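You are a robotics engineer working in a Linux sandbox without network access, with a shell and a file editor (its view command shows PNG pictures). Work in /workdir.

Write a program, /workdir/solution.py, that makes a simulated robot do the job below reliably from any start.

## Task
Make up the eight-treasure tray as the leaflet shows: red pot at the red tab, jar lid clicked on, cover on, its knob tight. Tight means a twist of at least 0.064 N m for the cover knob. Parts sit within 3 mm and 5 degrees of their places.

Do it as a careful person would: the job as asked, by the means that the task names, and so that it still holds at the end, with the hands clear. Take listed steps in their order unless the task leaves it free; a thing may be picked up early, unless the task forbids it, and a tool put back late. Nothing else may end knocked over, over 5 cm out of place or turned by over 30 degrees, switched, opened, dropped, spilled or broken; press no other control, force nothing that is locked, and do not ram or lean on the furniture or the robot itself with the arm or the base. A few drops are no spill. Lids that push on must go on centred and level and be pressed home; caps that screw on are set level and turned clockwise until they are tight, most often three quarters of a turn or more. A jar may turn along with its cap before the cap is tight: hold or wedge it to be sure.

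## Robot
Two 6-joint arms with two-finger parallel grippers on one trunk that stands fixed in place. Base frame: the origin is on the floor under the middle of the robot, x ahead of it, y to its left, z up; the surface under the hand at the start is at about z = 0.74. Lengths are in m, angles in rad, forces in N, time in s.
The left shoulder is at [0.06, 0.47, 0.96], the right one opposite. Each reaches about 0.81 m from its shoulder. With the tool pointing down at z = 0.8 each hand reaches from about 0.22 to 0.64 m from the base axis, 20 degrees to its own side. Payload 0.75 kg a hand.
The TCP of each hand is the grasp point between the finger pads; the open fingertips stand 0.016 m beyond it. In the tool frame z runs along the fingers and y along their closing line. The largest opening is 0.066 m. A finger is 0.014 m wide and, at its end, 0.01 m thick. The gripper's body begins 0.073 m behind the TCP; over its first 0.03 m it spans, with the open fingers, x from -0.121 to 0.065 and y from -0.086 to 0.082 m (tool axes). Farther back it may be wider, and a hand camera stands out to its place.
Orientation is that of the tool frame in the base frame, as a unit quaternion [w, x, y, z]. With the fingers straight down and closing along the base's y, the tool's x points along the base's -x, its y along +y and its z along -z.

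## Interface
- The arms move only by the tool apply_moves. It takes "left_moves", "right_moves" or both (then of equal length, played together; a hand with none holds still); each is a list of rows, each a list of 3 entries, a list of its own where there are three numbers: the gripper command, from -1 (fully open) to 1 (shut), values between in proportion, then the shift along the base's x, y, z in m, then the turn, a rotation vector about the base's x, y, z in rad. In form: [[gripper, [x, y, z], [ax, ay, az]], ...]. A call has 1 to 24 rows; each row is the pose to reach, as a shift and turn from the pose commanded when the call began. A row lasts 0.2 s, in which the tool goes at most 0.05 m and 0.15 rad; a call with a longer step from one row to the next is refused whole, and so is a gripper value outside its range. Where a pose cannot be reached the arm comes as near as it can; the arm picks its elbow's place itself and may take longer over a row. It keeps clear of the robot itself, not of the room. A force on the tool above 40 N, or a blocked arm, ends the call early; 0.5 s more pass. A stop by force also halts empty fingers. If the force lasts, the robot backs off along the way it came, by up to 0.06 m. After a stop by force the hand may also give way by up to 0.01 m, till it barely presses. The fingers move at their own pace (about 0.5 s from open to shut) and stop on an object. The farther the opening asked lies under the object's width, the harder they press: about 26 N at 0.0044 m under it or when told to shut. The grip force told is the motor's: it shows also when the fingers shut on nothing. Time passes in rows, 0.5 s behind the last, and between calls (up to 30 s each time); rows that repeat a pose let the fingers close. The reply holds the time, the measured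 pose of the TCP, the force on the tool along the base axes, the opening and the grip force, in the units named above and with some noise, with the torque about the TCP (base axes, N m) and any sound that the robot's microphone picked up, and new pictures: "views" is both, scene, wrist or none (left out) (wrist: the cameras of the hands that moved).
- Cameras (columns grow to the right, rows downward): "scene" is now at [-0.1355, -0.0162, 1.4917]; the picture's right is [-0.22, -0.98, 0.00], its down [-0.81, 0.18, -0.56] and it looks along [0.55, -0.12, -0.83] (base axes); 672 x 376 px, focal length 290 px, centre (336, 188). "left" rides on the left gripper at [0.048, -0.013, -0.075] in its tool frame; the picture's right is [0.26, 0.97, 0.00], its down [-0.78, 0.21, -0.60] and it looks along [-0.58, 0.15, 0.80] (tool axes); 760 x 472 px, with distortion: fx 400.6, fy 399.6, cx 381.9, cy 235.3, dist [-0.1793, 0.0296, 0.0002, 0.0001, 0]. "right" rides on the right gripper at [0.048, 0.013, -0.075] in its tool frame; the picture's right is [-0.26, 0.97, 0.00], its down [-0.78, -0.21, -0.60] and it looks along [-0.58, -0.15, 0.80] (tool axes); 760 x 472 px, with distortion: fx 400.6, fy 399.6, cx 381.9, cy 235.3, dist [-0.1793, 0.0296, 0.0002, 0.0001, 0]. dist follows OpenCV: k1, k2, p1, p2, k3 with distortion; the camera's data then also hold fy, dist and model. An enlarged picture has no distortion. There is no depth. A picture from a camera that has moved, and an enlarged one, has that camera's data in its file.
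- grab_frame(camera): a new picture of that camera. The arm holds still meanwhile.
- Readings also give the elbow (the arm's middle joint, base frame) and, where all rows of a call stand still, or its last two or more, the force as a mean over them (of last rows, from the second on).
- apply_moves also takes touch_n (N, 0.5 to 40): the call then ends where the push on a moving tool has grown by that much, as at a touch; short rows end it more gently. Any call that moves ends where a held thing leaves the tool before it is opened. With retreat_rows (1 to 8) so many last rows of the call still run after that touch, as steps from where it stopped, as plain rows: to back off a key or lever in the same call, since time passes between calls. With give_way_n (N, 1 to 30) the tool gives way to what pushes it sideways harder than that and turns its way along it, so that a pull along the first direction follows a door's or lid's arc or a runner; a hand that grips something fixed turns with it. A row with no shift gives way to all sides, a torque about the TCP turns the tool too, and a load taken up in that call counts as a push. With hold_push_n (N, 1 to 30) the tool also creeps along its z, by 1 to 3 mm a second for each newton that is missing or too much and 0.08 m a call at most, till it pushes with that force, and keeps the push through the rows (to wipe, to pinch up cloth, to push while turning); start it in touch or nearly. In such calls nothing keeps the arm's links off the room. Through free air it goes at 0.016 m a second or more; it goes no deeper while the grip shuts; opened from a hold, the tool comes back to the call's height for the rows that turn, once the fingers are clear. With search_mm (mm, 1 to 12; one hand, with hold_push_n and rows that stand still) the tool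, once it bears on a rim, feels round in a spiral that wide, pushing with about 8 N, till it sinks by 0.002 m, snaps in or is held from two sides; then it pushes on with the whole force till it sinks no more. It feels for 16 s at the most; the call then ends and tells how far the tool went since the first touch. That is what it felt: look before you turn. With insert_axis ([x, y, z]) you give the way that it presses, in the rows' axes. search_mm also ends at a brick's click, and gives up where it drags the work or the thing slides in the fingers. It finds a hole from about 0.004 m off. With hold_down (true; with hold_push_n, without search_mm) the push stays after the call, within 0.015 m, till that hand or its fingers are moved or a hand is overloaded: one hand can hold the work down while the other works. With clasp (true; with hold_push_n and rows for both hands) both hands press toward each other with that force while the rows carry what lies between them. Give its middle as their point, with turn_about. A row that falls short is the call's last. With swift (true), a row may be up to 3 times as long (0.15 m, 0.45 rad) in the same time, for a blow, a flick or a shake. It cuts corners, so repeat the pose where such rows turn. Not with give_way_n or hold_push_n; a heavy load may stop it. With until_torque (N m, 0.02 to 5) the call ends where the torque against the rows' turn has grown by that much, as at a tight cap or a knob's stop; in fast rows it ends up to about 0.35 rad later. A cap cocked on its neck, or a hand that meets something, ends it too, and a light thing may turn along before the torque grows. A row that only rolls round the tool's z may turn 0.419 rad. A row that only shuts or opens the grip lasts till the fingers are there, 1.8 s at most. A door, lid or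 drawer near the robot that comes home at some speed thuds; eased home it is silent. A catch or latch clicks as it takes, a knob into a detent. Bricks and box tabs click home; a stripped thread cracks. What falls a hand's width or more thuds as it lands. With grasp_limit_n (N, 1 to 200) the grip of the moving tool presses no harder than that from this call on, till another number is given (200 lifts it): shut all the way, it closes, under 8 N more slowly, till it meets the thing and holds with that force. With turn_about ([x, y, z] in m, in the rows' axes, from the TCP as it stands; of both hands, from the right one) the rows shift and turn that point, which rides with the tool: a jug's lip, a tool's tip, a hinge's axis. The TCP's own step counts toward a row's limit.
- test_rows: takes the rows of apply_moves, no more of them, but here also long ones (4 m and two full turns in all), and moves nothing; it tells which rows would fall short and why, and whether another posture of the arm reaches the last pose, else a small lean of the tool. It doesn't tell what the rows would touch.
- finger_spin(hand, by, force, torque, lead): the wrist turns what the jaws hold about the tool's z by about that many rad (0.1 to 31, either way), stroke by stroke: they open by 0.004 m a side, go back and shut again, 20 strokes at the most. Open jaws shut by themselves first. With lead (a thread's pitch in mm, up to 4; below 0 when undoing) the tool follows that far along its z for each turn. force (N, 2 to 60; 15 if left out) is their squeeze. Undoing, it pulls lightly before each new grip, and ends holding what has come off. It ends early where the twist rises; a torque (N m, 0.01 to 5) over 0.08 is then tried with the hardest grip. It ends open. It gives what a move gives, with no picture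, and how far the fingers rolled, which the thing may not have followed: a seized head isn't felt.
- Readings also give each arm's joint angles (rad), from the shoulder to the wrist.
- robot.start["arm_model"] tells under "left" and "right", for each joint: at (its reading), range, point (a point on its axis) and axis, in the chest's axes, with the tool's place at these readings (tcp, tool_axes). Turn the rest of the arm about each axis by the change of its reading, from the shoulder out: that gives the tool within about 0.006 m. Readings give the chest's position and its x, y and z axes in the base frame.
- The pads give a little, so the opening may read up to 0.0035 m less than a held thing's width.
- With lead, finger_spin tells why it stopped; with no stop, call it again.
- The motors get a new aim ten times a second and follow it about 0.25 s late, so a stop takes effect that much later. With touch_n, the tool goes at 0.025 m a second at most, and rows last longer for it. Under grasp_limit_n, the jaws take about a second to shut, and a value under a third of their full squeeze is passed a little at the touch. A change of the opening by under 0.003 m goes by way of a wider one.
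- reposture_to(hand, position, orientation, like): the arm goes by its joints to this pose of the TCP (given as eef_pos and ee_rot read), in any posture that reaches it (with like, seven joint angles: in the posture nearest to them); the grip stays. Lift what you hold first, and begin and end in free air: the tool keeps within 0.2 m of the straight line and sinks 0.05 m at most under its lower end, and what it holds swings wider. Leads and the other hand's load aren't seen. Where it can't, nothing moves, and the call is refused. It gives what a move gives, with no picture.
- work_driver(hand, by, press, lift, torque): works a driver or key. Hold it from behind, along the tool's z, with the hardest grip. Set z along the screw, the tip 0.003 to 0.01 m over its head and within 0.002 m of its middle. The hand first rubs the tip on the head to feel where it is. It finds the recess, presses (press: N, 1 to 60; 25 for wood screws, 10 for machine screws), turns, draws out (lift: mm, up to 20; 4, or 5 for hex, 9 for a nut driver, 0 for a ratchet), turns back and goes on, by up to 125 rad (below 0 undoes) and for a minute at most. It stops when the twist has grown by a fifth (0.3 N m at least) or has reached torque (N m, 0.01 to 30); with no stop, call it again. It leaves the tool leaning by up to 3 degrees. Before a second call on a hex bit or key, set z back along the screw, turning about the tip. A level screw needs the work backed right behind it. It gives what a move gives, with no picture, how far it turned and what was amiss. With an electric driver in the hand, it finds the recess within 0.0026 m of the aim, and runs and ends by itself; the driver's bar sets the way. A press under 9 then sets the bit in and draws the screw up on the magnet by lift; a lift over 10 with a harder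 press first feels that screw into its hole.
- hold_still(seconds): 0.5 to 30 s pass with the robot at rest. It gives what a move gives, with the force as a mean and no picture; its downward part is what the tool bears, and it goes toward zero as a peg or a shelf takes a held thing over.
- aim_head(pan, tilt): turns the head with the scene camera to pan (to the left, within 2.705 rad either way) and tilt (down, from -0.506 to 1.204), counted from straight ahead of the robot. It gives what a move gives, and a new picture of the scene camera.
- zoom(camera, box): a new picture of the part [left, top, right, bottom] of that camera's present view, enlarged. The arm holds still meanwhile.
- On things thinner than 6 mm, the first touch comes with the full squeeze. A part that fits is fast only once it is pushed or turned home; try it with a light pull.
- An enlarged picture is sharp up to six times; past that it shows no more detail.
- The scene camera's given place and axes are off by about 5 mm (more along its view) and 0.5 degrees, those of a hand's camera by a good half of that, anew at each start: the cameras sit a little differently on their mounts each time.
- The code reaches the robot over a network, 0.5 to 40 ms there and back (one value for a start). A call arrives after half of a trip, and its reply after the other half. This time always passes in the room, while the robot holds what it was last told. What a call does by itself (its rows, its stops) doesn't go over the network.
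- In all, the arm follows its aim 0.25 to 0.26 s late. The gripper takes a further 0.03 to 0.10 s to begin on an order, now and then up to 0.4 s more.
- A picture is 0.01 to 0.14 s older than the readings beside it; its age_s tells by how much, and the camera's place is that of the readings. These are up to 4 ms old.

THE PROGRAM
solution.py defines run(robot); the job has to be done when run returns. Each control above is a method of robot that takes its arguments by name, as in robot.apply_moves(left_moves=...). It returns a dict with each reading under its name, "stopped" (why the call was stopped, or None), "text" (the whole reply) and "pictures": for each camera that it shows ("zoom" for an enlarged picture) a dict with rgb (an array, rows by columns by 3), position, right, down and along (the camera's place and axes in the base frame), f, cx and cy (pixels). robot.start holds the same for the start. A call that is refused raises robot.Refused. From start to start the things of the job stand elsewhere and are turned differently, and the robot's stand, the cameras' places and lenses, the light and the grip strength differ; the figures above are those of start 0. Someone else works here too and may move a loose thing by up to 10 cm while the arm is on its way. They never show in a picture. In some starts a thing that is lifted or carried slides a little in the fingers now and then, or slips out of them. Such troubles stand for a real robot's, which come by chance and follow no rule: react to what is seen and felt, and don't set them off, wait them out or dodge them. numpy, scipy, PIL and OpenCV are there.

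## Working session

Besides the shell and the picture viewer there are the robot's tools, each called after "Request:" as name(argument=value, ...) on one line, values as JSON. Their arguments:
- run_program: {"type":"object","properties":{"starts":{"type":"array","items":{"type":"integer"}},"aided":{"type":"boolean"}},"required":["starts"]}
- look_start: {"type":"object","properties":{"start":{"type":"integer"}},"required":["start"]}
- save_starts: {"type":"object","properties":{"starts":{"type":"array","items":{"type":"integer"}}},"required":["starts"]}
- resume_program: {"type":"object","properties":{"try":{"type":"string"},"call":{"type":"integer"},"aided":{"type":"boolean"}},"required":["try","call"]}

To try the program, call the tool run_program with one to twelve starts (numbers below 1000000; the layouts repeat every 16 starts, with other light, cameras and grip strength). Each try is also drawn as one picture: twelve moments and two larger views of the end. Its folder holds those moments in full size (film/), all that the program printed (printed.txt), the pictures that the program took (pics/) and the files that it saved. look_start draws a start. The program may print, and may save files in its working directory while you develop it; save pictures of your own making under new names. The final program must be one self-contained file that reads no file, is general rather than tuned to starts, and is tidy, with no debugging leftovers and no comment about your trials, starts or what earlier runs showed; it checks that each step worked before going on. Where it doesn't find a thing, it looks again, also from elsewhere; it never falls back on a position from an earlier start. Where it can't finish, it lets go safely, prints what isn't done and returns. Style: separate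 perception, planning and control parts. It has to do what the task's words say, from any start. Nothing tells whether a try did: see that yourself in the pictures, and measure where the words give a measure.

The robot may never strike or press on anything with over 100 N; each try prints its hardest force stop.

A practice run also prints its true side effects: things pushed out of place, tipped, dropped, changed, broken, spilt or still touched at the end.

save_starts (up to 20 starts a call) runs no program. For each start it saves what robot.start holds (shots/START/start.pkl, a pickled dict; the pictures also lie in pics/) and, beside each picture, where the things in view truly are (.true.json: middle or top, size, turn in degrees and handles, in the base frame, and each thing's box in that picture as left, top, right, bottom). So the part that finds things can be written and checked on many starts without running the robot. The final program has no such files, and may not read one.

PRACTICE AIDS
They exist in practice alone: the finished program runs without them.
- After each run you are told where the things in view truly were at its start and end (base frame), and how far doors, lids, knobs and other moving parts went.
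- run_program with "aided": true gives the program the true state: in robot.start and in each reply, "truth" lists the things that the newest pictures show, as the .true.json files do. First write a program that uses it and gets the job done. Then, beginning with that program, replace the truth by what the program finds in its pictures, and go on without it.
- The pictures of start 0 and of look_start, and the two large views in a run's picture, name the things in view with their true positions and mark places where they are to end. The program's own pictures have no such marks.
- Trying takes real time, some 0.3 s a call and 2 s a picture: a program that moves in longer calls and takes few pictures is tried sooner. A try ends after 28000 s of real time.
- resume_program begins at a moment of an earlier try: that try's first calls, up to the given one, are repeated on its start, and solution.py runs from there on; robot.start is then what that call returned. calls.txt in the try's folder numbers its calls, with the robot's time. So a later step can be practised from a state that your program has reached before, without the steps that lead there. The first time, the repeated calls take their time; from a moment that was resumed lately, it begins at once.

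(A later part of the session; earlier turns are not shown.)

```bash
cd /workdir && cat src/24_search.py src/26_calibration.py src/28_eyes.py
```

```text
# ======================================================================================================
# Perception: finding things, and what else stands on the table
# ======================================================================================================

WORK_AREA = np.array([[0.15, -0.7], [0.9, 0.7]])


def table_grid(cell):
    xs, ys = (np.arange(low, high, cell) for low, high in WORK_AREA.T)
    return np.stack(np.meshgrid(xs, ys, [TABLE_Z], indexing="ij"), axis=-1)[:, :, 0]


def blots(view, thing):
    """The places where a view has a patch of the thing's colour and size, each with its score."""
    paint, width, height = thing.blot
    cell = max(0.003, width / 25)
    grid = table_grid(cell)
    pixels = view.project(grid + height * UP)
    shown = view.holds(pixels)
    match = sampled(view.paint_map(paint), pixels) * shown
    if paint != "black":
        match *= ramp(sampled(view.hsv[..., 2], pixels), 0.0, 0.7)
    score = cv2.GaussianBlur(match, (0, 0), width / cell / 4) - cv2.GaussianBlur(match, (0, 0), width / cell / 1.5)
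    peaks = (score == cv2.dilate(score, np.ones((9, 9)))) & (score > 0.06) & shown
    return zip(score[peaks], grid[peaks])


def fitted_near(view, thing, place, others):
    """Tries the thing's model, turned every way, near a place. Gives the best pose and the share of its edges found."""
    reach = (0.004 + 0.2 * thing.blot[1]) * view.focal[0] / length(place - view.eye)
    step = max(2.0, reach / 7)
    shifts = np.mgrid[-reach:reach + 0.1:step, -reach:reach + 0.1:step].reshape(2, -1).T
    trials = []
    for yaw in np.arange(0, thing.period or 0.1, min(15 * DEG, thing.period / 6) or 1):
        body = Body(standing(place, yaw), thing.shape, SOUGHT + doubt_along(0.01 * unit(place - view.eye)))
        sighting = Sighting(view, body, others)
        if len(sighting.edges) >= 15:
            trials.append((sighting.contrast(shifts, 1.5 + step / 2).max() / len(sighting.edges), body))
    best = (None, 0.0)
    for contrast, body in sorted(trials, key=lambda trial: -trial[0])[:5 if thing.period > np.pi else 1]:
        if contrast > 0.05:
            fit = Fit([view], [body], others, fixed_cameras=True).slide([(view, [body])], reach).refine((7, 4, 3))
            found, share = fit.support(body)
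            whole = np.mean(view.holds(view.project(carry(body.pose, thing.shape.hull.corners))))
            if found >= 15 and share * np.sqrt(whole) > best[1]:
                on_table = view.on_level(view.project(body.pose[:3, 3]), TABLE_Z)
                best = (standing(on_table, yaw_of(body.pose)), share * np.sqrt(whole))
    return best


def locate(thing, views, others, near=None):
    """Where the thing stands on the table according to the views, if given not far from a place; or None."""
    taken = [footprint(other) for other in others]
    leads = [(score, place, view) for view in views for score, place in blots(view, thing)
             if (near is None or length(place - near) < 0.15)
             and all(cv2.pointPolygonTest(outline, place[:2], False) < 0 for outline in taken)]
    best, best_share = None, 0.5
    for _, place, view in sorted(leads, key=lambda lead: -lead[0])[:30]:
        pose, share = fitted_near(view, thing, place, others)
        if share > best_share:
            best, best_share = pose, share
        if best_share > 0.8:
            break
    return best


def footprint(thing):
    return cv2.convexHull(thing.corners()[:, :2].astype(np.float32))


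def tab_turn(tray, views, others):
    """The turn that brings the tray's x to its red tab, or None if no tab shows."""
    scores = np.zeros(8)
    for view in views:
        red = view.paint_map("red").copy()
        for other in others:
            red *= 1 - view.silhouette(other.pose, other.shape.solids, 1)
        pixels = view.project([carry(turned(tray.pose, k * np.pi / 4), TRAY_TAB) for k in range(8)])
        scores = np.maximum(scores, (sampled(red, pixels) * view.holds(pixels)).mean(axis=1))
    return scores.argmax() * np.pi / 4 if scores.max() > 0.2 else None


def foreign_heights(views, things, cell):
    """How tall anything that is not part of the job can be at each place of the table: as tall as the upright above
    that place stays on dark or coloured parts of the pictures."""
    grid, rises = table_grid(cell), np.arange(0, 0.151, 0.005)
    foreign, bare = np.zeros((2, len(rises), *grid.shape[:2]), bool)
    for view in views:
        known = np.any([view.silhouette(thing.pose, [thing.shape.hull], 4) for thing in things], axis=0)
        marked = ((view.hsv[..., 1] > 0.25) | (view.hsv[..., 2] < 0.6)) & ~known
        marked = cv2.morphologyEx(marked.astype(np.uint8), cv2.MORPH_CLOSE, np.ones((13, 13)))
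        for k, rise in enumerate(rises):
            pixels = view.project(grid + rise * UP)
            shown = view.holds(pixels)
            hit = sampled(marked, pixels) > 0
            foreign[k] |= shown & hit
            bare[k] |= shown & ~hit
    standing_part = np.logical_and.accumulate(foreign | ~bare & (rises > 0)[:, None, None], axis=0)
    heights = np.max((standing_part & foreign) * rises[:, None, None], axis=0)
    heights[grid[..., 0] < min(thing.corners()[:, 0].min() for thing in things)] = 0
    return cv2.morphologyEx(heights.astype(np.float32), cv2.MORPH_OPEN, np.ones((2, 2)))


class Calibration:
    """How an arm's true tool pose differs from what its joints read; a Kalman filter learns it from the hand camera.

    The state holds lasting joint offsets, a twist of the whole arm about its shoulder, joint offsets that change with
    the posture, and a twist at the tool that holds only close to the last look.
    """

    SPREAD = np.r_[0.015, 0.025, 0.03, 0.04, 0.05, 0.05, [0.006] * 3, [0.006] * 3,
                   0.002, 0.004, 0.005, 0.008, 0.008, 0.008, [0.0008] * 3, [0.003] * 3]
    FADING = np.repeat([0.0, 0.0, 1.0, 4.0], 6)  # for each rad that the joints move

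    def __init__(self, chain):
        self.chain, self.last_joints = chain, np.zeros(6)
        self.state, self.covariance = np.zeros(24), np.diag(self.SPREAD ** 2)

    def parts(self):
        lasting, whole, changing, local = self.state.reshape(4, 6)
        return twisted(np.eye(4), whole, self.chain.shoulder), lasting + changing, twisted(np.eye(4), local, np.zeros(3))

    def true_pose(self, joints):
        whole, offsets, local = self.parts()
        return whole @ self.chain.pose(joints + offsets) @ local

    def joints_for(self, poses):
        whole, offsets, local = self.parts()
        return self.chain.solve(inverse(whole) @ poses @ inverse(local)) - offsets

    def effects(self, joints):
        """How the tool twists with each entry of the state."""
        pose, jacobian, whole = self.true_pose(joints), self.chain.jacobian(joints + self.parts()[1]), np.eye(6)
        whole[:3, 3:] = np.cross(np.eye(3), pose[:3, 3] - self.chain.shoulder).T
        return np.hstack([jacobian, whole, jacobian, block_diag(pose[:3, :3], pose[:3, :3])])

    def doubt_at(self, joints):
        """Moves the filter on to a posture, and gives the covariance of the tool's pose there."""
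        kept = np.exp(-self.FADING * (0.02 + length(joints - self.last_joints)))
        self.covariance = self.covariance * np.outer(kept, kept) + np.diag((1 - kept ** 2) * self.SPREAD ** 2)
        self.last_joints, effects = joints, self.effects(joints)
        return effects @ self.covariance @ effects.T

    def learn(self, seen_pose, seen_doubt):
        """Takes in the tool's pose as a fit has found it, starting from the last doubt given."""
        effects = self.effects(self.last_joints)
        doubt = effects @ self.covariance @ effects.T
        gain = self.covariance @ effects.T @ np.linalg.inv(doubt)
        for _ in range(2):
            self.state += gain @ twist_between(self.true_pose(self.last_joints), seen_pose)
        self.covariance -= gain @ (doubt - seen_doubt) @ gain.T


# ======================================================================================================
# Perception: looking with the head and with the hands
# ======================================================================================================

def camera_pose(picture):
    axes = np.array([picture["right"], picture["down"], picture["along"]]).T
    return pose_of(picture["position"], Rotation.from_matrix(axes).as_matrix())


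class Eyes:
    """Keeps the poses of the kit's things, and the arms' calibration, in line with what the cameras show."""

    FOREIGN_CELL = 0.004

    def __init__(self, link, kit):
        self.link, self.kit = link, kit
        self.head = self.head_picture = self.hand_view = self.foreign = None

    def aim_head(self, pan, tilt):
        self.head_picture = self.link.call("aim_head", pan=pan, tilt=tilt)["pictures"]["scene"]
        pose = camera_pose(self.head_picture)
        self.head = Body(pose, doubt=free_doubt(0.006, 0.01) + doubt_along(0.012 * pose[:3, 2]))

    def close_up(self, middle, reach_x, reach_y):
        """An enlarged view from the head of a part of the table."""
        whole = View(self.head_picture, self.head)
        pixels = np.clip(whole.project(box((-reach_x, reach_x), (-reach_y, reach_y), (0.02,)) + [*middle[:2], TABLE_Z]), 0, whole.size)
        corners = [*np.floor(pixels.min(axis=0)), *np.ceil(pixels.max(axis=0))]
        picture = self.link.call("zoom", camera="scene", box=[int(corner) for corner in corners])["pictures"]["zoom"]
        return View(picture, self.head)

    def survey(self):
        """With the arms out of the way, looks over the whole table and finds whatever is not where it was."""
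        kit = self.kit
        views = [self.close_up((x, y), 0.18, 0.33) for x in (0.36, 0.64) for y in (0.29, -0.29)]
        for thing in self.unconfirmed(views):
            thing.pose = None
        for thing in kit.things:
            if thing.pose is None:
                kit.put(thing, self.locate(thing, views))
        if kit.found():
            self.fit_from_head(views)
            self.foreign = foreign_heights(views, kit.found(), self.FOREIGN_CELL)

    def glance(self, middle):
        """Checks from the head on what stands round a place. Gives the things that it finds elsewhere than they were."""
        view, moved = self.close_up(middle, 0.2, 0.28), []
        for thing in self.unconfirmed([view]):
            pose = self.locate(thing, [view], thing.pose[:3, 3])
            if pose is not None and length((pose - thing.pose)[:3, 3]) > 0.008:
                self.kit.put(thing, pose)
                moved.append(thing)
        return moved

    def locate(self, thing, views, near=None):
        others = [other for other in self.kit.found() if other is not thing and not (other.placed and thing is self.kit.tray)]
        pose = locate(thing, views, others, near)
        if thing is self.kit.tray and pose is not None:
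            turn = tab_turn(Body(pose), views, others)
            return None if turn is None else turned(pose, turn)
        return pose

    def unconfirmed(self, views):
        """The things outside the tray, or the tray itself, that should show in views from the head and do not."""
        if not self.kit.found():
            return []
        fit = self.fit_from_head(views)
        things = [thing for thing in self.kit.found() if not thing.placed and fit.expected(thing) >= 25 and fit.support(thing)[1] < 0.5]
        head = self.head.pose
        fit.undo()
        self.head.pose = head
        return things

    def fit_from_head(self, views):
        things = self.doubt(self.kit.found(), [thing for thing in self.kit.found() if not thing.placed])
        fit = Fit(views, things, ignored=self.kit.mirroring())
        return fit.slide([(view, group) for view in views for group in self.groups(things)], 8).refine((5, 3))

    def doubt(self, things, doubtful):
        for thing in things:
            thing.carrier, thing.pivot = self.kit.tray if thing.placed else None, None
            thing.doubt = (SEATED if thing.placed else RESTING) if thing not in doubtful else UNSETTLED if thing.placed else SOUGHT
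        return things

    @staticmethod
    def groups(things):
        """The things, with those together that move together."""
        return [[thing for thing in things if leader in (thing, thing.carrier)] for leader in things if leader.carrier not in things]

    def find_mount(self, arm):
        """Finds from the open fingertips how the camera sits on a hand. Tells whether they showed well enough."""
        picture = self.link.call("grab_frame", camera=arm.side)["pictures"][arm.side]
        view = View(picture, Body(arm.mount, doubt=free_doubt(0.003, 0.004)))
        fingers = Body(np.eye(4), finger_shape(round(arm.gap, 4)))
        fit = Fit([view], [fingers]).slide([(view, [fingers])], 40).refine((15, 9, 5, 3))
        if fit.support(fingers)[1] > 0.88:
            arm.mount = view.camera.pose
        return arm.mount is view.camera.pose

    def look(self, arm, *doubtful):
        """Takes a picture with a hand's camera. The doubtful things may have moved a little. Gives the things that
        should show and do not."""
        picture = self.link.call("grab_frame", camera=arm.side)["pictures"][arm.side]
        tool, things = arm.tool, self.doubt(self.kit.found(), doubtful)
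        view = self.hand_view = View(picture, Body(tool @ arm.mount, None, arm.calibration.doubt_at(arm.joints), tool[:3, 3]))
        view.blind = view.silhouette(tool, finger_shape(round(arm.gap, 3)).solids, 7)
        if arm.load:
            arm.load.pose, arm.load.carrier = tool @ arm.hold, view.camera
            arm.load.doubt, arm.load.pivot = held_doubt(tool), carry(tool, PAD)
        amiss = self.fit_from_hand(view, things, doubtful)
        arm.calibration.learn(view.camera.pose @ inverse(arm.mount), view.camera.covariance)
        if arm.load and arm.load not in amiss:
            arm.hold = inverse(arm.tool) @ arm.load.pose
        return amiss

    def fit_from_hand(self, view, things, doubtful):
        """Fits the things as they are expected and, if that leaves anything unexplained, after a wider search. Gives
        the things that stay unexplained."""
        spread = np.sqrt(np.diag(view.camera.doubt))
        reach = min(110, 3 * view.focal[0] * (spread[:3].max() / 0.2 + spread[3:].max()))
        ignored, trials = [thing for thing in self.kit.mirroring() if thing not in doubtful], []
        for wide in (False, True):
            fit = Fit([view], things, ignored=ignored)
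            if wide:
                self.search_widely(fit, reach, doubtful)
            fit.refine((9, 5, 3))
            shares = {group[0]: fit.support(*group)[1] for group in self.groups(things) + [[thing] for thing in doubtful if thing.placed]
                      if fit.expected(*group) >= 25}
            trials.append((fit.support(*things)[0], fit.twists, shares))
            fit.undo()
            if reach < 40 and min(shares.values(), default=1) > 0.7:
                break
        _, twists, shares = max(trials, key=lambda trial: trial[0])
        amiss = [thing for thing, share in shares.items() if share < 0.35]
        self.fit = Fit([view], things, ignored=ignored + amiss).start_from(twists).refine((4, 3))
        return amiss

    def search_widely(self, fit, reach, doubtful):
        view, groups = fit.views[0], self.groups(fit.sought)
        while reach > 20:
            fit.slide([(view, [thing for thing in fit.sought if thing.carrier is not view.camera])], reach)
            reach /= 2.2
        fit.slide([(view, group) for group in groups], 12)
        fit.slide([(view, group) for group in groups if group[0] in doubtful or group[0].carrier is view.camera], 30)
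```

```bash
cd /workdir && cat src/30_planner.py
```

```text
# ======================================================================================================
# Planning: grips, routes and paths
# ======================================================================================================

class Site:
    """The heights, over the table, of what stands on it: the given things and anything foreign."""

    CELL = 0.002

    def __init__(self, things, foreign):
        heights = np.zeros(table_grid(self.CELL).shape[:2], np.float32)
        solids = [carry(thing.pose, solid.corners) for thing in things for solid in thing.shape.solids + thing.shape.glass]
        for corners in sorted(solids, key=lambda corners: corners[:, 2].max()):
            self.draw(heights, corners, corners[:, 2].max() - TABLE_Z)
        foreign = cv2.resize(foreign, heights.shape[::-1], interpolation=cv2.INTER_NEAREST)
        self.taken = (heights > 0) | (foreign > 0.012)
        self.tight, self.roomy, self.foreign = self.grown(heights, 0.003), self.grown(heights, 0.012), self.grown(foreign, 0.01)

    @classmethod
    def draw(cls, image, corners, value):
        cells = np.round((corners[:, :2] - WORK_AREA[0]) / cls.CELL)[:, ::-1].astype(np.int32)
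        cv2.fillConvexPoly(image, cv2.convexHull(cells), float(value))

    def grown(self, heights, margin):
        size = 2 * round(margin / self.CELL) + 1
        return cv2.dilate(np.where(heights > 0, heights + margin, -0.002), cv2.getStructuringElement(cv2.MORPH_ELLIPSE, (size, size)))

    def cells(self, x, y):
        return tuple(np.clip(((values - low) / self.CELL + 0.5).astype(int), 0, size - 1)
                     for values, low, size in zip((x, y), WORK_AREA[0], self.taken.shape))

    def depths(self, poses, points):
        """For each pose, how deep the points reach into the things (with a tight and a roomy margin) and into
        anything foreign; below 0 they are clear."""
        depths = []
        for part in np.array_split(poses, 1 + len(poses) // 2000):
            x, y, z = np.moveaxis(part[:, :3] @ np.c_[points, np.ones(len(points))].T, 1, 0)
            cells = self.cells(x, y)
            depths.append([(heights[cells] + TABLE_Z - z).max(axis=1) for heights in (self.tight, self.roomy, self.foreign)])
        return np.hstack(depths)


class Leg:
    """One pick and place: the arm, the tool's pose in the thing's frame and the width that it grips. The thing goes to
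    `spot` on the table or, without one, to its place in the tray, turned by `turn`."""

    def __init__(self, thing, arm, grip, width, spot=None, turn=0.0):
        self.thing, self.arm, self.grip, self.width, self.spot, self.turn = thing, arm, grip, width, spot, turn
        self.gap = min(WIDEST_GAP, width + 2 * thing.handle.play)


class Planner:
    """Chooses arms, grips and paths. A grip has an azimuth, and a lean about the line along which the fingers close;
    leaning outward lengthens the reach."""

    AZIMUTHS, LEANS = np.arange(24) * 15 * DEG, np.arange(-20, 51, 5) * DEG
    SPOT_COST = 2.5

    def __init__(self, kit, arms, eyes):
        self.kit, self.arms, self.eyes = kit, arms, eyes
        self.bench = np.zeros(table_grid(Site.CELL).shape[:2], np.uint8)
        Site.draw(self.bench, np.vstack([thing.corners() for thing in kit.found()]), 1)
        self.bench = cv2.dilate(self.bench, np.ones((17, 41)))

    def site_without(self, thing):
        return Site([other for other in self.kit.found() if other is not thing], self.eyes.foreign)

    def grips(self, handle):
        """The tool's poses in the thing's frame, by azimuth and lean, and the width at each azimuth (nan: no grip)."""
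        def grip(azimuth, lean):
            rotation = rot_z(azimuth) @ rot_y(-lean) @ DOWN
            return pose_of(handle.place + (0.004 * np.cos(lean) + 0.005 * abs(np.sin(lean))) * UP - rotation @ PAD, rotation)

        widths = np.full(len(self.AZIMUTHS), np.nan)
        widths[::len(widths) // len(handle.widths)] = handle.widths
        return np.array([[grip(azimuth, lean) for lean in self.LEANS] for azimuth in self.AZIMUTHS]), widths

    @staticmethod
    def strain(arm, tools):
        """How awkward tool poses, and those a little above them, are for an arm; infinite where it can't take them."""
        cost = 0.6 * (np.arccos(np.clip(-tools[..., 2, 2], -1, 1)) / (45 * DEG)) ** 2
        for height in (0.0, 0.04):
            joints = arm.calibration.joints_for(raised(tools, height))
            cost = cost + (0.5 * ramp(joints[..., 1], 1.03, 1.19) ** 2 + 0.5 * ramp(joints[..., 2], 0.9, 0.53) ** 2
                           + 0.5 * ramp(joints[..., 4], 0.7, 0.35) ** 2 + 0.25 * joints[..., 3] ** 2 + 0.02 * joints[..., 5] ** 2)
            cost = np.where(arm.chain.leeway(joints) < 0, np.inf, cost)
        return cost

    def costs(self, arm, tools, gap, site, allowed=True):
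        """The strain of tool poses, with more for coming near anything."""
        costs = np.where(allowed, self.strain(arm, tools), np.inf)
        possible = np.isfinite(costs)
        if possible.any():
            tight, roomy, foreign = site.depths(tools[possible], hand_points(round(gap, 3)))
            costs[possible] += np.where(tight > 0, np.inf, ramp(roomy, 0, 0.012) + 50 * np.maximum(foreign, 0))
        return costs

    def route(self, thing, place, kept_free=None):
        """The first leg of the easiest way of a thing to a place: straight there, or to a spot where it can be gripped
        anew, by either hand. With `kept_free`, the corners of an area, it goes to a spot outside that area."""
        site, (grips, widths), gap = self.site_without(thing), self.grips(thing.handle), thing.handle.widest_gap
        turns = np.arange(0, 2 * np.pi - 0.01, thing.period or self.AZIMUTHS[1])
        goals, allowed = np.array([turned(place, turn) for turn in turns]), np.isfinite(widths)[:, None]
        fetch = np.array([self.costs(arm, thing.pose @ grips, gap, site, allowed) for arm in self.arms])
        deliver = np.array([self.costs(arm, goals[:, None, None] @ grips, gap, site, allowed) for arm in self.arms])
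        options = []
        if kept_free is None:
            swing = np.abs(wrapped(turns + yaw_of(place) - yaw_of(thing.pose)))
            totals = fetch[:, None] + deliver + 0.05 * swing[:, None, None]
            options = [(cost, Leg(thing, self.arms[k], grips[a, n], widths[a], turn=turns[t]), goals[t])
                       for cost, (k, t, a, n) in cheapest(totals, 40)]
            options = [next((option for option in options if self.can_carry(*option[1:])), (np.inf, None, None))]
        if not options or options[0][0] > self.SPOT_COST + 0.5:
            options += self.detours(thing, site, fetch, deliver.min(axis=1), kept_free)
        for cost, leg, goal in sorted(options, key=lambda option: option[0]):
            if leg and self.can_carry(leg, goal):
                leg.cost = cost
                return leg
        raise Trouble(f"no way found to bring the {thing.name} to its place")

    def detours(self, thing, site, fetch, deliver, kept_free):
        """Ways by a spot on the table, as (cost, first leg, spot)."""
        handle, (grips, widths) = thing.handle, self.grips(thing.handle)
        under_handle = pose_of(handle.place * [-1, -1, 0])
        places, room = self.spots(thing, site, kept_free)
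        if not len(places):
            return []
        tools = np.array([standing(place, 0) @ under_handle for place in places])[:, None, None] @ grips
        stay = np.array([self.costs(arm, tools, handle.widest_gap, site) for arm in self.arms])
        options = []
        for y, yaw in enumerate(self.AZIMUTHS):
            there = np.roll(stay, -y, axis=2)
            onward = (there + deliver[:, None]).min(axis=(0, 2, 3)) + room[:, y] + self.SPOT_COST
            for cost, (k, s, a, n) in cheapest(there + fetch[:, None] + onward[:, None, None], 4):
                spot = standing(places[s], yaw) @ under_handle
                options.append((cost, Leg(thing, self.arms[k], grips[a, n], widths[a], spot), spot))
        return options

    def spots(self, thing, site, kept_free):
        """Free places for a thing's handle, and the cost of the room that it has there in each azimuth."""
        free = (self.bench > 0) & ~site.taken
        free = free.astype(np.uint8)
        if kept_free is not None:
            Site.draw(free, kept_free, 0)
        distance = cv2.distanceTransform(free, cv2.DIST_L2, 5) * Site.CELL
        base = (thing.base_points() - thing.handle.place)[:, :2]
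        wanted = np.zeros_like(free, bool)
        wanted[::14, ::14] = True
        wanted[::2, ::2] |= (distance == cv2.dilate(distance, np.ones((5, 5))))[::2, ::2]
        places = table_grid(Site.CELL)[wanted & (distance > 0.5 * np.linalg.norm(base, axis=1).max())][:, :2]
        turned_base = np.array([base @ rot_z(yaw)[:2, :2].T for yaw in self.AZIMUTHS])
        room = distance[site.cells(*np.moveaxis(places[:, None, None] + turned_base, -1, 0))].min(axis=2)
        usable = room.max(axis=1, initial=0) > 0.006
        return places[usable], np.where(room > 0.006, 1.5 * ramp(room, 0.02, 0.006), np.inf)[usable]

    def can_carry(self, leg, goal):
        ends = leg.arm.calibration.joints_for(raised(np.array([leg.thing.pose, goal]) @ leg.grip, 0.05))
        return self.level_path(leg.arm, *ends)[1] < 15 * DEG

    @staticmethod
    def level_path(arm, start, end):
        """Joint angles from one posture to another that keep a load as level as the wrist allows, and the most that the
        load tips on the way."""
        plain = np.linspace(start, end, 25)
        poses = np.array([arm.chain.pose(joints) for joints in plain])
        up = unit(np.linspace(poses[0, 2, :3], poses[-1, 2, :3], len(poses)))
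        tips = np.cross(np.einsum("nij,nj->ni", poses[:, :3, :3], up), UP)
        for share in (1.0, 0.7, 0.4):
            path = arm.chain.solve(np.array([twisted(pose, np.r_[0, 0, 0, share * tip], pose[:3, 3] - Chain.HAND * pose[:3, 2])
                                             for pose, tip in zip(poses, tips)]))
            path[:, :3] = plain[:, :3]
            if path[:, 4].min() > 0.3 and np.abs(np.diff(path, axis=0)).max() < 0.4 and np.abs(path).max() < 3.05:
                return path, (1 - share) * np.linalg.norm(tips, axis=1).max()
        return plain, np.linalg.norm(tips, axis=1).max()

    def path(self, arm, goal):
        """Runs of joint angles by which the tool goes up as far as needed, over everything on the way, and down to a pose."""
        site, start, points = self.site_without(arm.load), arm.tool, self.bulk(arm)
        level = max(min(start[2, 3], goal[2, 3]), *(self.over_everything(pose, points) for pose in (start, goal)))
        for _ in range(12):
            rise, fall = (arm.chain.within_reach(arm.calibration.joints_for(np.array(
                [raised(pose, share * max(0, level - pose[2, 3])) for share in np.linspace(0, 1, 6)]))) for pose in (start, goal))
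            across = self.level_path(arm, rise[-1], fall[-1])[0] if arm.load else np.linspace(rise[-1], fall[-1], 25)
            depth = site.depths(np.array([arm.calibration.true_pose(joints) for joints in across]), points)[1:].max()
            if depth < 0 or level > TABLE_Z + 0.25:
                break
            level += depth + 0.006
        return [run for run in (rise, across, fall[::-1]) if np.abs(run[0] - run[-1]).max() > 0.005]

    @staticmethod
    def over_everything(tool, points):
        """The tool's height at which the points clear any loose thing, wherever it may have been put."""
        return TABLE_Z + COVER_STUD + 0.008 - (points @ tool[2, :3]).min()

    @staticmethod
    def bulk(arm):
        """Points spread over the hand and the underside of its load, in the tool frame."""
        points = hand_points(round(max(arm.gap, arm.wanted_gap), 2))
        return np.vstack([points, carry(arm.hold, arm.load.base_points())]) if arm.load else points

    def viewpoint(self, arm, tool):
        """A free pose, drawn back from a tool pose, from which the hand's camera sees what is to be gripped there."""
        view = tool @ pose_of([0.015, 0, -0.065])
        points = self.bulk(arm)
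        return raised(view, max(0.0, self.site_without(None).depths(view[None], points)[1, 0], self.over_everything(view, points) - view[2, 3]))

    def tray_shift(self):
        """A small shift of the tray that brings all its places within easy reach, and the things in its way."""
        kit, filled, tools, options = self.kit, [self.kit.tray], [], []
        for thing in kit.sequence:
            (grips, widths), place = self.grips(thing.handle), kit.place_of(thing)
            poses = place @ grips[np.isfinite(widths)].reshape(-1, 4, 4)
            tight, roomy, _ = Site(filled, 0 * self.eyes.foreign).depths(poses, hand_points(round(thing.handle.widest_gap, 3)))
            tools.append((poses[tight < 0], ramp(roomy[tight < 0], 0, 0.012)))
            filled.append(Body(place, thing.shape))
        for shift in box(*[0.006 * np.arange(-10, 11)] * 2, (0,)):
            if length(shift) < 0.061:
                worst = max(min((self.strain(arm, shifted(poses, shift)) + near).min() for arm in self.arms) for poses, near in tools)
                outline = cv2.convexHull(self.swept(shift)[:, :2].astype(np.float32))
                in_way = [thing for thing in kit.found()[1:] if shift.any() and cv2.intersectConvexConvex(outline, footprint(thing))[0] > 0]
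                options.append((min(worst, 20) + 0.5 * shift.any() + 15 * length(shift) + 0.8 * len(in_way) + 3 * (length(shift) > 0.044), shift, in_way, worst))
        self.options = options
        return min(options, key=lambda option: option[0])[1:3]

    def swept(self, shift):
        """Corners of the area that the tray and its tab take up while they are shifted."""
        corners = carry(self.kit.tray.pose, np.vstack([octagon(0.1215, 0), box((0.137,), (-0.02, 0.02), (0,))]))
        return np.vstack([corners, corners + shift])

    def drag(self, shift):
        """The leg that shifts the empty tray, gripped by one of the walls across the way."""
        tray, site, options = self.kit.tray, self.site_without(self.kit.tray), []
        grips, widths = self.grips(tray.handle)
        for wall in np.arange(8) * np.pi / 4:
            poses = pose_of(rotation=rot_z(wall)) @ grips[np.isfinite(widths)]
            slant = length(np.cross(turned(tray.pose, wall)[:3, 1], unit(shift)))
            for arm in self.arms:
                costs = sum(self.costs(arm, shifted(tray.pose, way) @ poses, tray.handle.widest_gap, site) for way in (0 * shift, shift))
                options += [(cost + 2 * slant, Leg(tray, arm, poses[index], widths[0], shifted(tray.pose, shift)))
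                            for cost, index in cheapest(costs, 1)]
        if not options:
            raise Trouble("no wall of the tray is within reach")
        return min(options, key=lambda option: option[0])[1]

    def press(self, thing):
        """The leg that brings the nearly shut fingertips onto the middle of a thing's top."""
        grips = self.grips(Handle((0, 0, thing.height), [0.0] * 24, 0.006))[0]
        costs = np.array([self.costs(arm, thing.pose @ grips, 0.012, self.site_without(thing)) for arm in self.arms])
        for _, (k, a, n) in cheapest(costs, 1):
            return Leg(thing, self.arms[k], grips[a, n], 0.0)
        raise Trouble(f"the {thing.name} is out of reach")

    def sweep(self, arm, thing, grip, gap):
        """The longest range of turns of a round thing over which an arm can follow it with a grip, as its two ends."""
        turns = np.arange(-75, 76, 5) * DEG
        costs = self.costs(arm, np.array([turned(thing.pose, turn) for turn in turns]) @ grip, gap, self.site_without(thing))
        easy = costs < min(costs.min() + 0.8, 99)
        low = high = costs.argmin()
        while low > 0 and easy[low - 1]:
            low -= 1
        while high < len(turns) - 1 and easy[high + 1]:
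            high += 1
        return turns[low], turns[high]


def cheapest(costs, count):
    """The lowest finite entries of an array, as (cost, index)."""
    flat = costs.ravel()
    best = np.argpartition(flat, min(count, len(flat) - 1))[:count]
    return [(flat[k], np.unravel_index(k, costs.shape)) for k in best[np.argsort(flat[best])] if np.isfinite(flat[k])]
```

```bash
cd /workdir && cat src/40_arm.py src/50_skills.py src/60_job.py
```

```text
# ======================================================================================================
# Control: the link to the robot, and its arms
# ======================================================================================================

class Link:
    """The robot and its newest readings."""

    def __init__(self, robot):
        self.robot, self.readings, self.sounds = robot, dict(robot.start), []

    def call(self, control, **arguments):
        try:
            reply = getattr(self.robot, control)(**arguments)
        except self.robot.Refused as refusal:
            raise Trouble(f"the robot refused {control}: {refusal}") from refusal
        self.readings.update(reply)
        self.sounds += [line[len("heard:"):].strip() for line in reply["text"].splitlines() if line.startswith("heard:")]
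        return reply


class Arm:
    """One arm. Its soft joints sag and stick, so each command leads the joint angles that are wanted.

    `tool` is the true pose of the tool, `aim` the pose last commanded, `load` the thing in the hand and `hold` that
    thing's pose in the tool frame.
    """

    STIFFNESS = np.array([43.0, 265, 227, 18, 37, 10])  # N m / rad
    BREAKAWAY = np.array([0.001, 0.0015, 0.002, 0.002, 0.002, 0.002])  # a shorter way gets only a part of the lead

    def __init__(self, link, side):
        self.link, self.side, self.sign = link, side, 1 if side == "left" else -1
        self.chain = Chain(side, link.readings)
        self.calibration = Calibration(self.chain)
        self.aim = self.chain.pose(self.joints)
        self.mount = inverse(self.aim) @ camera_pose(link.readings["pictures"][side])
        self.rest = self.chain.solve(pose_of([0.3, 0.56 * self.sign, 1.03], rot_z(0.36 * self.sign) @ DOWN))
        self.wanted_gap, self.bias = WIDEST_GAP, np.zeros(6)
        self.load = self.hold = None

    def reading(self, name):
        return self.link.readings[f"{self.side}_{name}"]

    @property
    def joints(self):
        """The joint angles, with the digits that their readings lack taken from the position of the tool."""
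        joints = self.chain.from_reading(self.reading("joint angles"))
        jacobian = self.chain.jacobian(joints)[:3]
        miss = self.reading("eef_pos") - self.chain.pose(joints)[:3, 3]
        return joints + jacobian.T @ np.linalg.solve(jacobian @ jacobian.T + 0.02 * np.eye(3), miss)

    @property
    def tool(self):
        return self.calibration.true_pose(self.joints)

    @property
    def gap(self):
        return max(0.0, self.reading("finger_gap"))

    def lead(self, joints, senses, force):
        """How far the command must lie beyond the joints for them to get there, moving in these senses."""
        points, axes, pose = self.chain.links(joints)
        outreach = length((points[3] - points[0])[:2]) - 0.45
        levers = axes @ np.cross(pose[:3, 2], -UP)
        sag = np.array([0, -0.0193 - 0.045 * outreach, -0.0082, -0.019 * levers[3], -0.0095 * levers[4], 0])
        friction = np.array([0.0053, 0.0127 + 0.02 * outreach, 0.0088, 0.0024, 0.0036, 0.0056])
        return sag + senses * friction + np.cross(axes, pose[:3, 3] - points) @ force / self.STIFFNESS

    def command(self, poses, **options):
        """Sends poses as rows, adding rows where a step would be too long."""
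        rows, grip = [self.aim], float(np.clip(1 - 2 * self.wanted_gap / WIDEST_GAP, -1, 1))
        for pose in poses:
            start, step = rows[-1], twist_between(rows[-1], pose)
            count = int(max(length(step[:3]) / 0.048, length(step[3:]) / 0.145)) + 1
            rows += [twisted(start, step * (k + 1) / count, start[:3, 3]) for k in range(count)]
        for first in range(1, len(rows), 24):
            twists = [twist_between(self.aim, pose) for pose in rows[first:first + 24]]
            moves = {f"{self.side}_moves": [[grip, twist[:3].tolist(), twist[3:].tolist()] for twist in twists]}
            reply = self.link.call("apply_moves", views="none", **moves, **options)
            self.aim = rows[first:first + 24][-1]
            if reply["stopped"]:
                self.aim = self.chain.pose(self.joints)
                raise Trouble(f"the {self.side} arm was stopped: {reply['stopped']}")

    def follow(self, path, speed, force=np.zeros(3), free=True):
        """Moves along a path of joint angles, easing in and out. In free air it learns from what is left of the way."""
        path = np.vstack([self.joints, self.chain.within_reach(path)])
        places = np.array([self.chain.pose(joints)[:3, 3] for joints in path])
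        steps = np.maximum(np.linalg.norm(np.diff(places, axis=0), axis=1), 0.25 * np.abs(np.diff(path, axis=0)).max(axis=1))
        way = np.r_[0, np.cumsum(steps + 1e-9)]
        count = int(way[-1] / (0.2 * speed)) + 2
        shares = np.linspace(0, 1, count + 1)[1:]
        marks = way[-1] * (shares - 0.1 * np.sin(2 * np.pi * shares))
        previous, senses, poses = path[0], np.zeros(6), []
        for joints in np.stack([np.interp(marks, way, angles) for angles in path.T], axis=1):
            previous, senses = joints, np.clip(senses + (joints - previous) / self.BREAKAWAY, -1, 1)
            pose = self.chain.pose(joints + self.lead(joints, senses, force))
            poses.append(twisted(pose, self.bias, pose[:3, 3]))
        self.command(poses)
        if free:
            left = self.chain.jacobian(path[-1]) @ ((path[-1] - self.joints) * (np.abs(senses) > 0.99))
            self.bias += 0.4 * left / max(1.0, length(left[:3]) / 0.008, length(left[3:]) / 0.03)

    def go(self, pose, speed=0.04, **options):
        """Moves the tool straight to a true pose."""
        start, step = self.tool, twist_between(self.tool, pose)
        line = np.array([twisted(start, share * step, start[:3, 3]) for share in np.linspace(0, 1, 9)[1:]])
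        self.follow(self.calibration.joints_for(line), speed, **options)

    def miss(self, pose):
        """How far the tool is from a pose, sideways; height and turn count less."""
        step = twist_between(self.tool, pose)
        return length(step * [1, 1, 0.4, 0.04, 0.04, 0.04])

    def settle(self, pose, tolerance=0.001, tries=4):
        for _ in range(tries):
            if self.miss(pose) < tolerance:
                break
            self.go(pose)

    def swing_to(self, joints):
        """Goes to a posture by the robot's own planning, after which the commanded pose is known."""
        self.aim = self.chain.pose(joints)
        x, y, z, w = Rotation.from_matrix(self.aim[:3, :3]).as_quat()
        self.link.call("reposture_to", hand=self.side, position=self.aim[:3, 3].tolist(), orientation=[w, x, y, z],
                       like=self.chain.as_reading(joints).tolist())

    def set_gap(self, gap, **options):
        self.wanted_gap = gap
        self.command([self.aim] * 2, **options)


# ======================================================================================================
# Control: skills
# ======================================================================================================

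class Hands:
    """Moves the arms about, grips things and sets them down, always by what the hand's camera shows."""

    def __init__(self, kit, arms, eyes, planner):
        self.kit, self.arms, self.eyes, self.planner = kit, arms, eyes, planner
        self.working = None

    def travel(self, arm, pose):
        if self.working is not arm:
            self.park()
            self.working = arm
        for run_of_joints in self.planner.path(arm, pose):
            arm.follow(run_of_joints, 0.12 if arm.load else 0.22)

    def park(self):
        if self.working:
            self.travel(self.working, self.working.calibration.true_pose(self.working.rest))
            self.working = None

    def calibrate(self, arm):
        """An arm learns where it is from a look over the table."""
        self.travel(arm, pose_of([0.36, self.kit.tray.pose[1, 3] / 2 + 0.16 * arm.sign, TABLE_Z + 0.2], DOWN))
        self.eyes.look(arm)

    def sight(self, arm, thing, glance=False):
        """Looks at a thing that may have moved a little, and makes sure that nothing round it has been put elsewhere."""
        amiss = self.eyes.look(arm, thing)
        moved = self.eyes.glance(thing.pose[:3, 3]) if glance or amiss else []
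        if moved:
            raise Moved(f"the {moved[0].name} has been moved")
        if thing in amiss:
            raise Trouble(f"the {thing.name} is not where it should be")

    def reach(self, leg):
        """Brings the open fingers round a thing's handle."""
        arm, thing = leg.arm, leg.thing
        arm.wanted_gap, entry = leg.gap, thing.height - thing.handle.place[2] + 0.008
        self.travel(arm, self.planner.viewpoint(arm, thing.pose @ leg.grip))
        self.sight(arm, thing, glance=True)
        arm.go(raised(thing.pose @ leg.grip, entry + 0.004), 0.06)
        self.sight(arm, thing)
        arm.settle(raised(thing.pose @ leg.grip, entry), 0.0012)
        arm.go(thing.pose @ leg.grip, 0.03)
        arm.settle(thing.pose @ leg.grip, 0.0012, 2)
        if arm.miss(thing.pose @ leg.grip) > 0.0035:
            raise Trouble(f"the fingers did not get round the {thing.name}")

    def grip(self, leg, **options):
        arm, thing = leg.arm, leg.thing
        arm.set_gap(0.0, **options)
        if not max(0.001, leg.width - 0.004) < arm.gap < leg.width + 0.003:
            raise Trouble(f"the fingers shut to {arm.gap * 1000:.1f} mm on the {thing.name}")

    def take(self, leg):
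        arm, thing = leg.arm, leg.thing
        self.reach(leg)
        self.grip(leg)
        arm.load, arm.hold = thing, inverse(arm.tool) @ thing.pose
        arm.hold[1, 3] -= carry(arm.hold, carry(leg.grip, PAD))[1]
        thing.placed = False
        self.eyes.look(arm)

    def let_go(self, leg):
        """Opens the fingers, draws them back and looks where the thing has come to rest."""
        arm, thing = leg.arm, leg.thing
        held, arm.load = arm.tool @ arm.hold, None
        arm.set_gap(leg.gap)
        thing.pose = pose_of([*held[:2, 3], self.goal_of(leg)[2, 3]], rot_z(yaw_of(held)))
        thing.placed, tool = leg.spot is None, arm.tool
        arm.go(raised(tool, thing.height - thing.handle.place[2] + 0.01), 0.04)
        arm.go(self.planner.viewpoint(arm, tool), 0.08)
        self.sight(arm, thing)

    def goal_of(self, leg):
        return turned(self.kit.place_of(leg.thing), leg.turn) if leg.spot is None else leg.spot

    def over(self, leg, height, offset=(0, 0, 0)):
        """The tool's pose that holds the load at a height over its goal, with an offset along the load's axes."""
        return raised(self.goal_of(leg), height) @ pose_of(offset) @ inverse(leg.arm.hold)

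    def height_of(self, leg):
        return leg.arm.tool[2, 3] - self.over(leg, 0)[2, 3]

    def carry_over(self, leg, height):
        """Lifts the load and carries it to a height over its goal."""
        leg.arm.go(raised(leg.arm.tool, 0.015), 0.04)
        self.travel(leg.arm, self.over(leg, height))
        self.sight_load(leg)

    def sight_load(self, leg):
        amiss = self.eyes.look(leg.arm, *[self.kit.tray] * (leg.spot is None))
        for thing in (leg.thing, self.kit.tray)[:1 + (leg.spot is None)]:
            if thing in amiss:
                raise Trouble(f"the {thing.name} is not where it should be")

    def move_to_spot(self, leg):
        self.take(leg)
        self.carry_over(leg, 0.06)
        leg.arm.go(self.over(leg, 0.012), 0.06)
        leg.arm.go(self.over(leg, -0.002), 0.02, free=False)
        self.let_go(leg)

    def move_into_tray(self, leg):
        self.take(leg)
        self.carry_over(leg, leg.thing.depth + 0.022)
        self.lower_in(leg)
        self.let_go(leg)

    def lower_in(self, leg):
        """Lowers the load into its place. Where it catches on an edge it is worked round a little, or lifted again."""
        arm, thing = leg.arm, leg.thing
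        inward = np.array([0.0015, 0, 0]) * (thing in self.kit.pots)
        for _ in range(3):
            arm.go(self.over(leg, thing.depth + 0.008, inward))
            self.sight_load(leg)
            arm.settle(self.over(leg, thing.depth + 0.005, inward), 0.0008)
            arm.go(self.over(leg, max(0, thing.depth - 0.006), inward / 2), 0.02, free=False)
            arm.go(self.over(leg, -0.002), 0.02, free=False)
            if self.height_of(leg) > 0.003:
                circle = [self.over(leg, self.height_of(leg) - 0.004, offset) for offset in ring(0.002, 0, 8)]
                arm.follow(arm.calibration.joints_for(np.array(circle + [self.over(leg, -0.002)])), 0.008, free=False)
            if self.height_of(leg) < 0.004:
                return
        raise Trouble(f"the {thing.name} does not go down into its place")

    def drag_tray(self, leg):
        self.take(leg)
        for _ in range(3):
            leg.arm.go(leg.spot @ inverse(leg.arm.hold), 0.02, free=False)
        self.let_go(leg)

    def press_lid(self, leg):
        """Presses the middle of the lid with the shut fingertips, harder and harder, until it is heard to snap."""
        arm, lid, sounds = leg.arm, leg.thing, self.eyes.link.sounds
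        arm.wanted_gap = 0.012
        self.travel(arm, raised(lid.pose @ leg.grip, 0.012))
        self.sight(arm, lid)
        arm.settle(raised(lid.pose @ leg.grip, 0.005), 0.0012)
        arm.go(raised(lid.pose @ leg.grip, -0.002), 0.02, free=False)
        touch = arm.tool
        for force in range(6, 31, 4):
            if "snap" not in sounds:
                arm.go(touch, force=-force * UP, free=False)
        arm.go(raised(touch, 0.02), 0.04, free=False)
        if "snap" not in sounds:
            raise Trouble("the jar lid does not click")


# ======================================================================================================
# The job
# ======================================================================================================

class Job:
    """The leaflet's steps, each tried again from a fresh look when it goes wrong."""

    TRIES = 5

    def __init__(self, robot):
        self.link, self.kit = Link(robot), Kit()
        self.arms = [Arm(self.link, side) for side in ("left", "right")]
        self.eyes = Eyes(self.link, self.kit)
        self.planner = self.hands = None

    def get_ready(self):
        for arm in self.arms:
            arm.swing_to(arm.rest)
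        for arm in self.arms:
            for roll in (0.6, -0.6, 1.2, -1.2, 0.0):
                if self.eyes.find_mount(arm):
                    break
                arm.swing_to(arm.rest + [0, 0, 0, 0, -0.3, roll])
        self.eyes.aim_head(0, 0.9)
        self.eyes.survey()
        self.planner = Planner(self.kit, self.arms, self.eyes)
        self.hands = Hands(self.kit, self.arms, self.eyes, self.planner)
        for arm in self.arms:
            self.hands.calibrate(arm)

    def shift_tray(self):
        shift, in_way = self.planner.tray_shift()
        for thing in in_way:
            self.hands.move_to_spot(self.planner.route(thing, shifted(self.kit.place_of(thing), shift), self.planner.swept(shift)))
        if shift.any():
            self.hands.drag_tray(self.planner.drag(shift))

    def put_in(self, thing):
        for _ in range(4):
            if thing.placed:
                return
            leg = self.planner.route(thing, self.kit.place_of(thing))
            (self.hands.move_into_tray if leg.spot is None else self.hands.move_to_spot)(leg)
        raise Trouble(f"the {thing.name} does not get to its place")

    def click_lid(self):
        if "snap" not in self.link.sounds:
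            self.hands.press_lid(self.planner.press(self.kit.lid))

    def attempt(self, step, *arguments):
        for tries_left in reversed(range(self.TRIES)):
            try:
                return step(*arguments)
            except Moved as news:
                print(news)
            except Trouble as trouble:
                print(trouble)
                if not tries_left:
                    raise
                self.recover()

    def recover(self):
        arm = self.hands.working
        if arm:
            if arm.load and arm.gap > 0.002:
                raise Trouble("still holding")
            arm.load = None
            arm.set_gap(min(WIDEST_GAP, arm.gap + 0.016))
            self.hands.park()
        self.eyes.survey()
```

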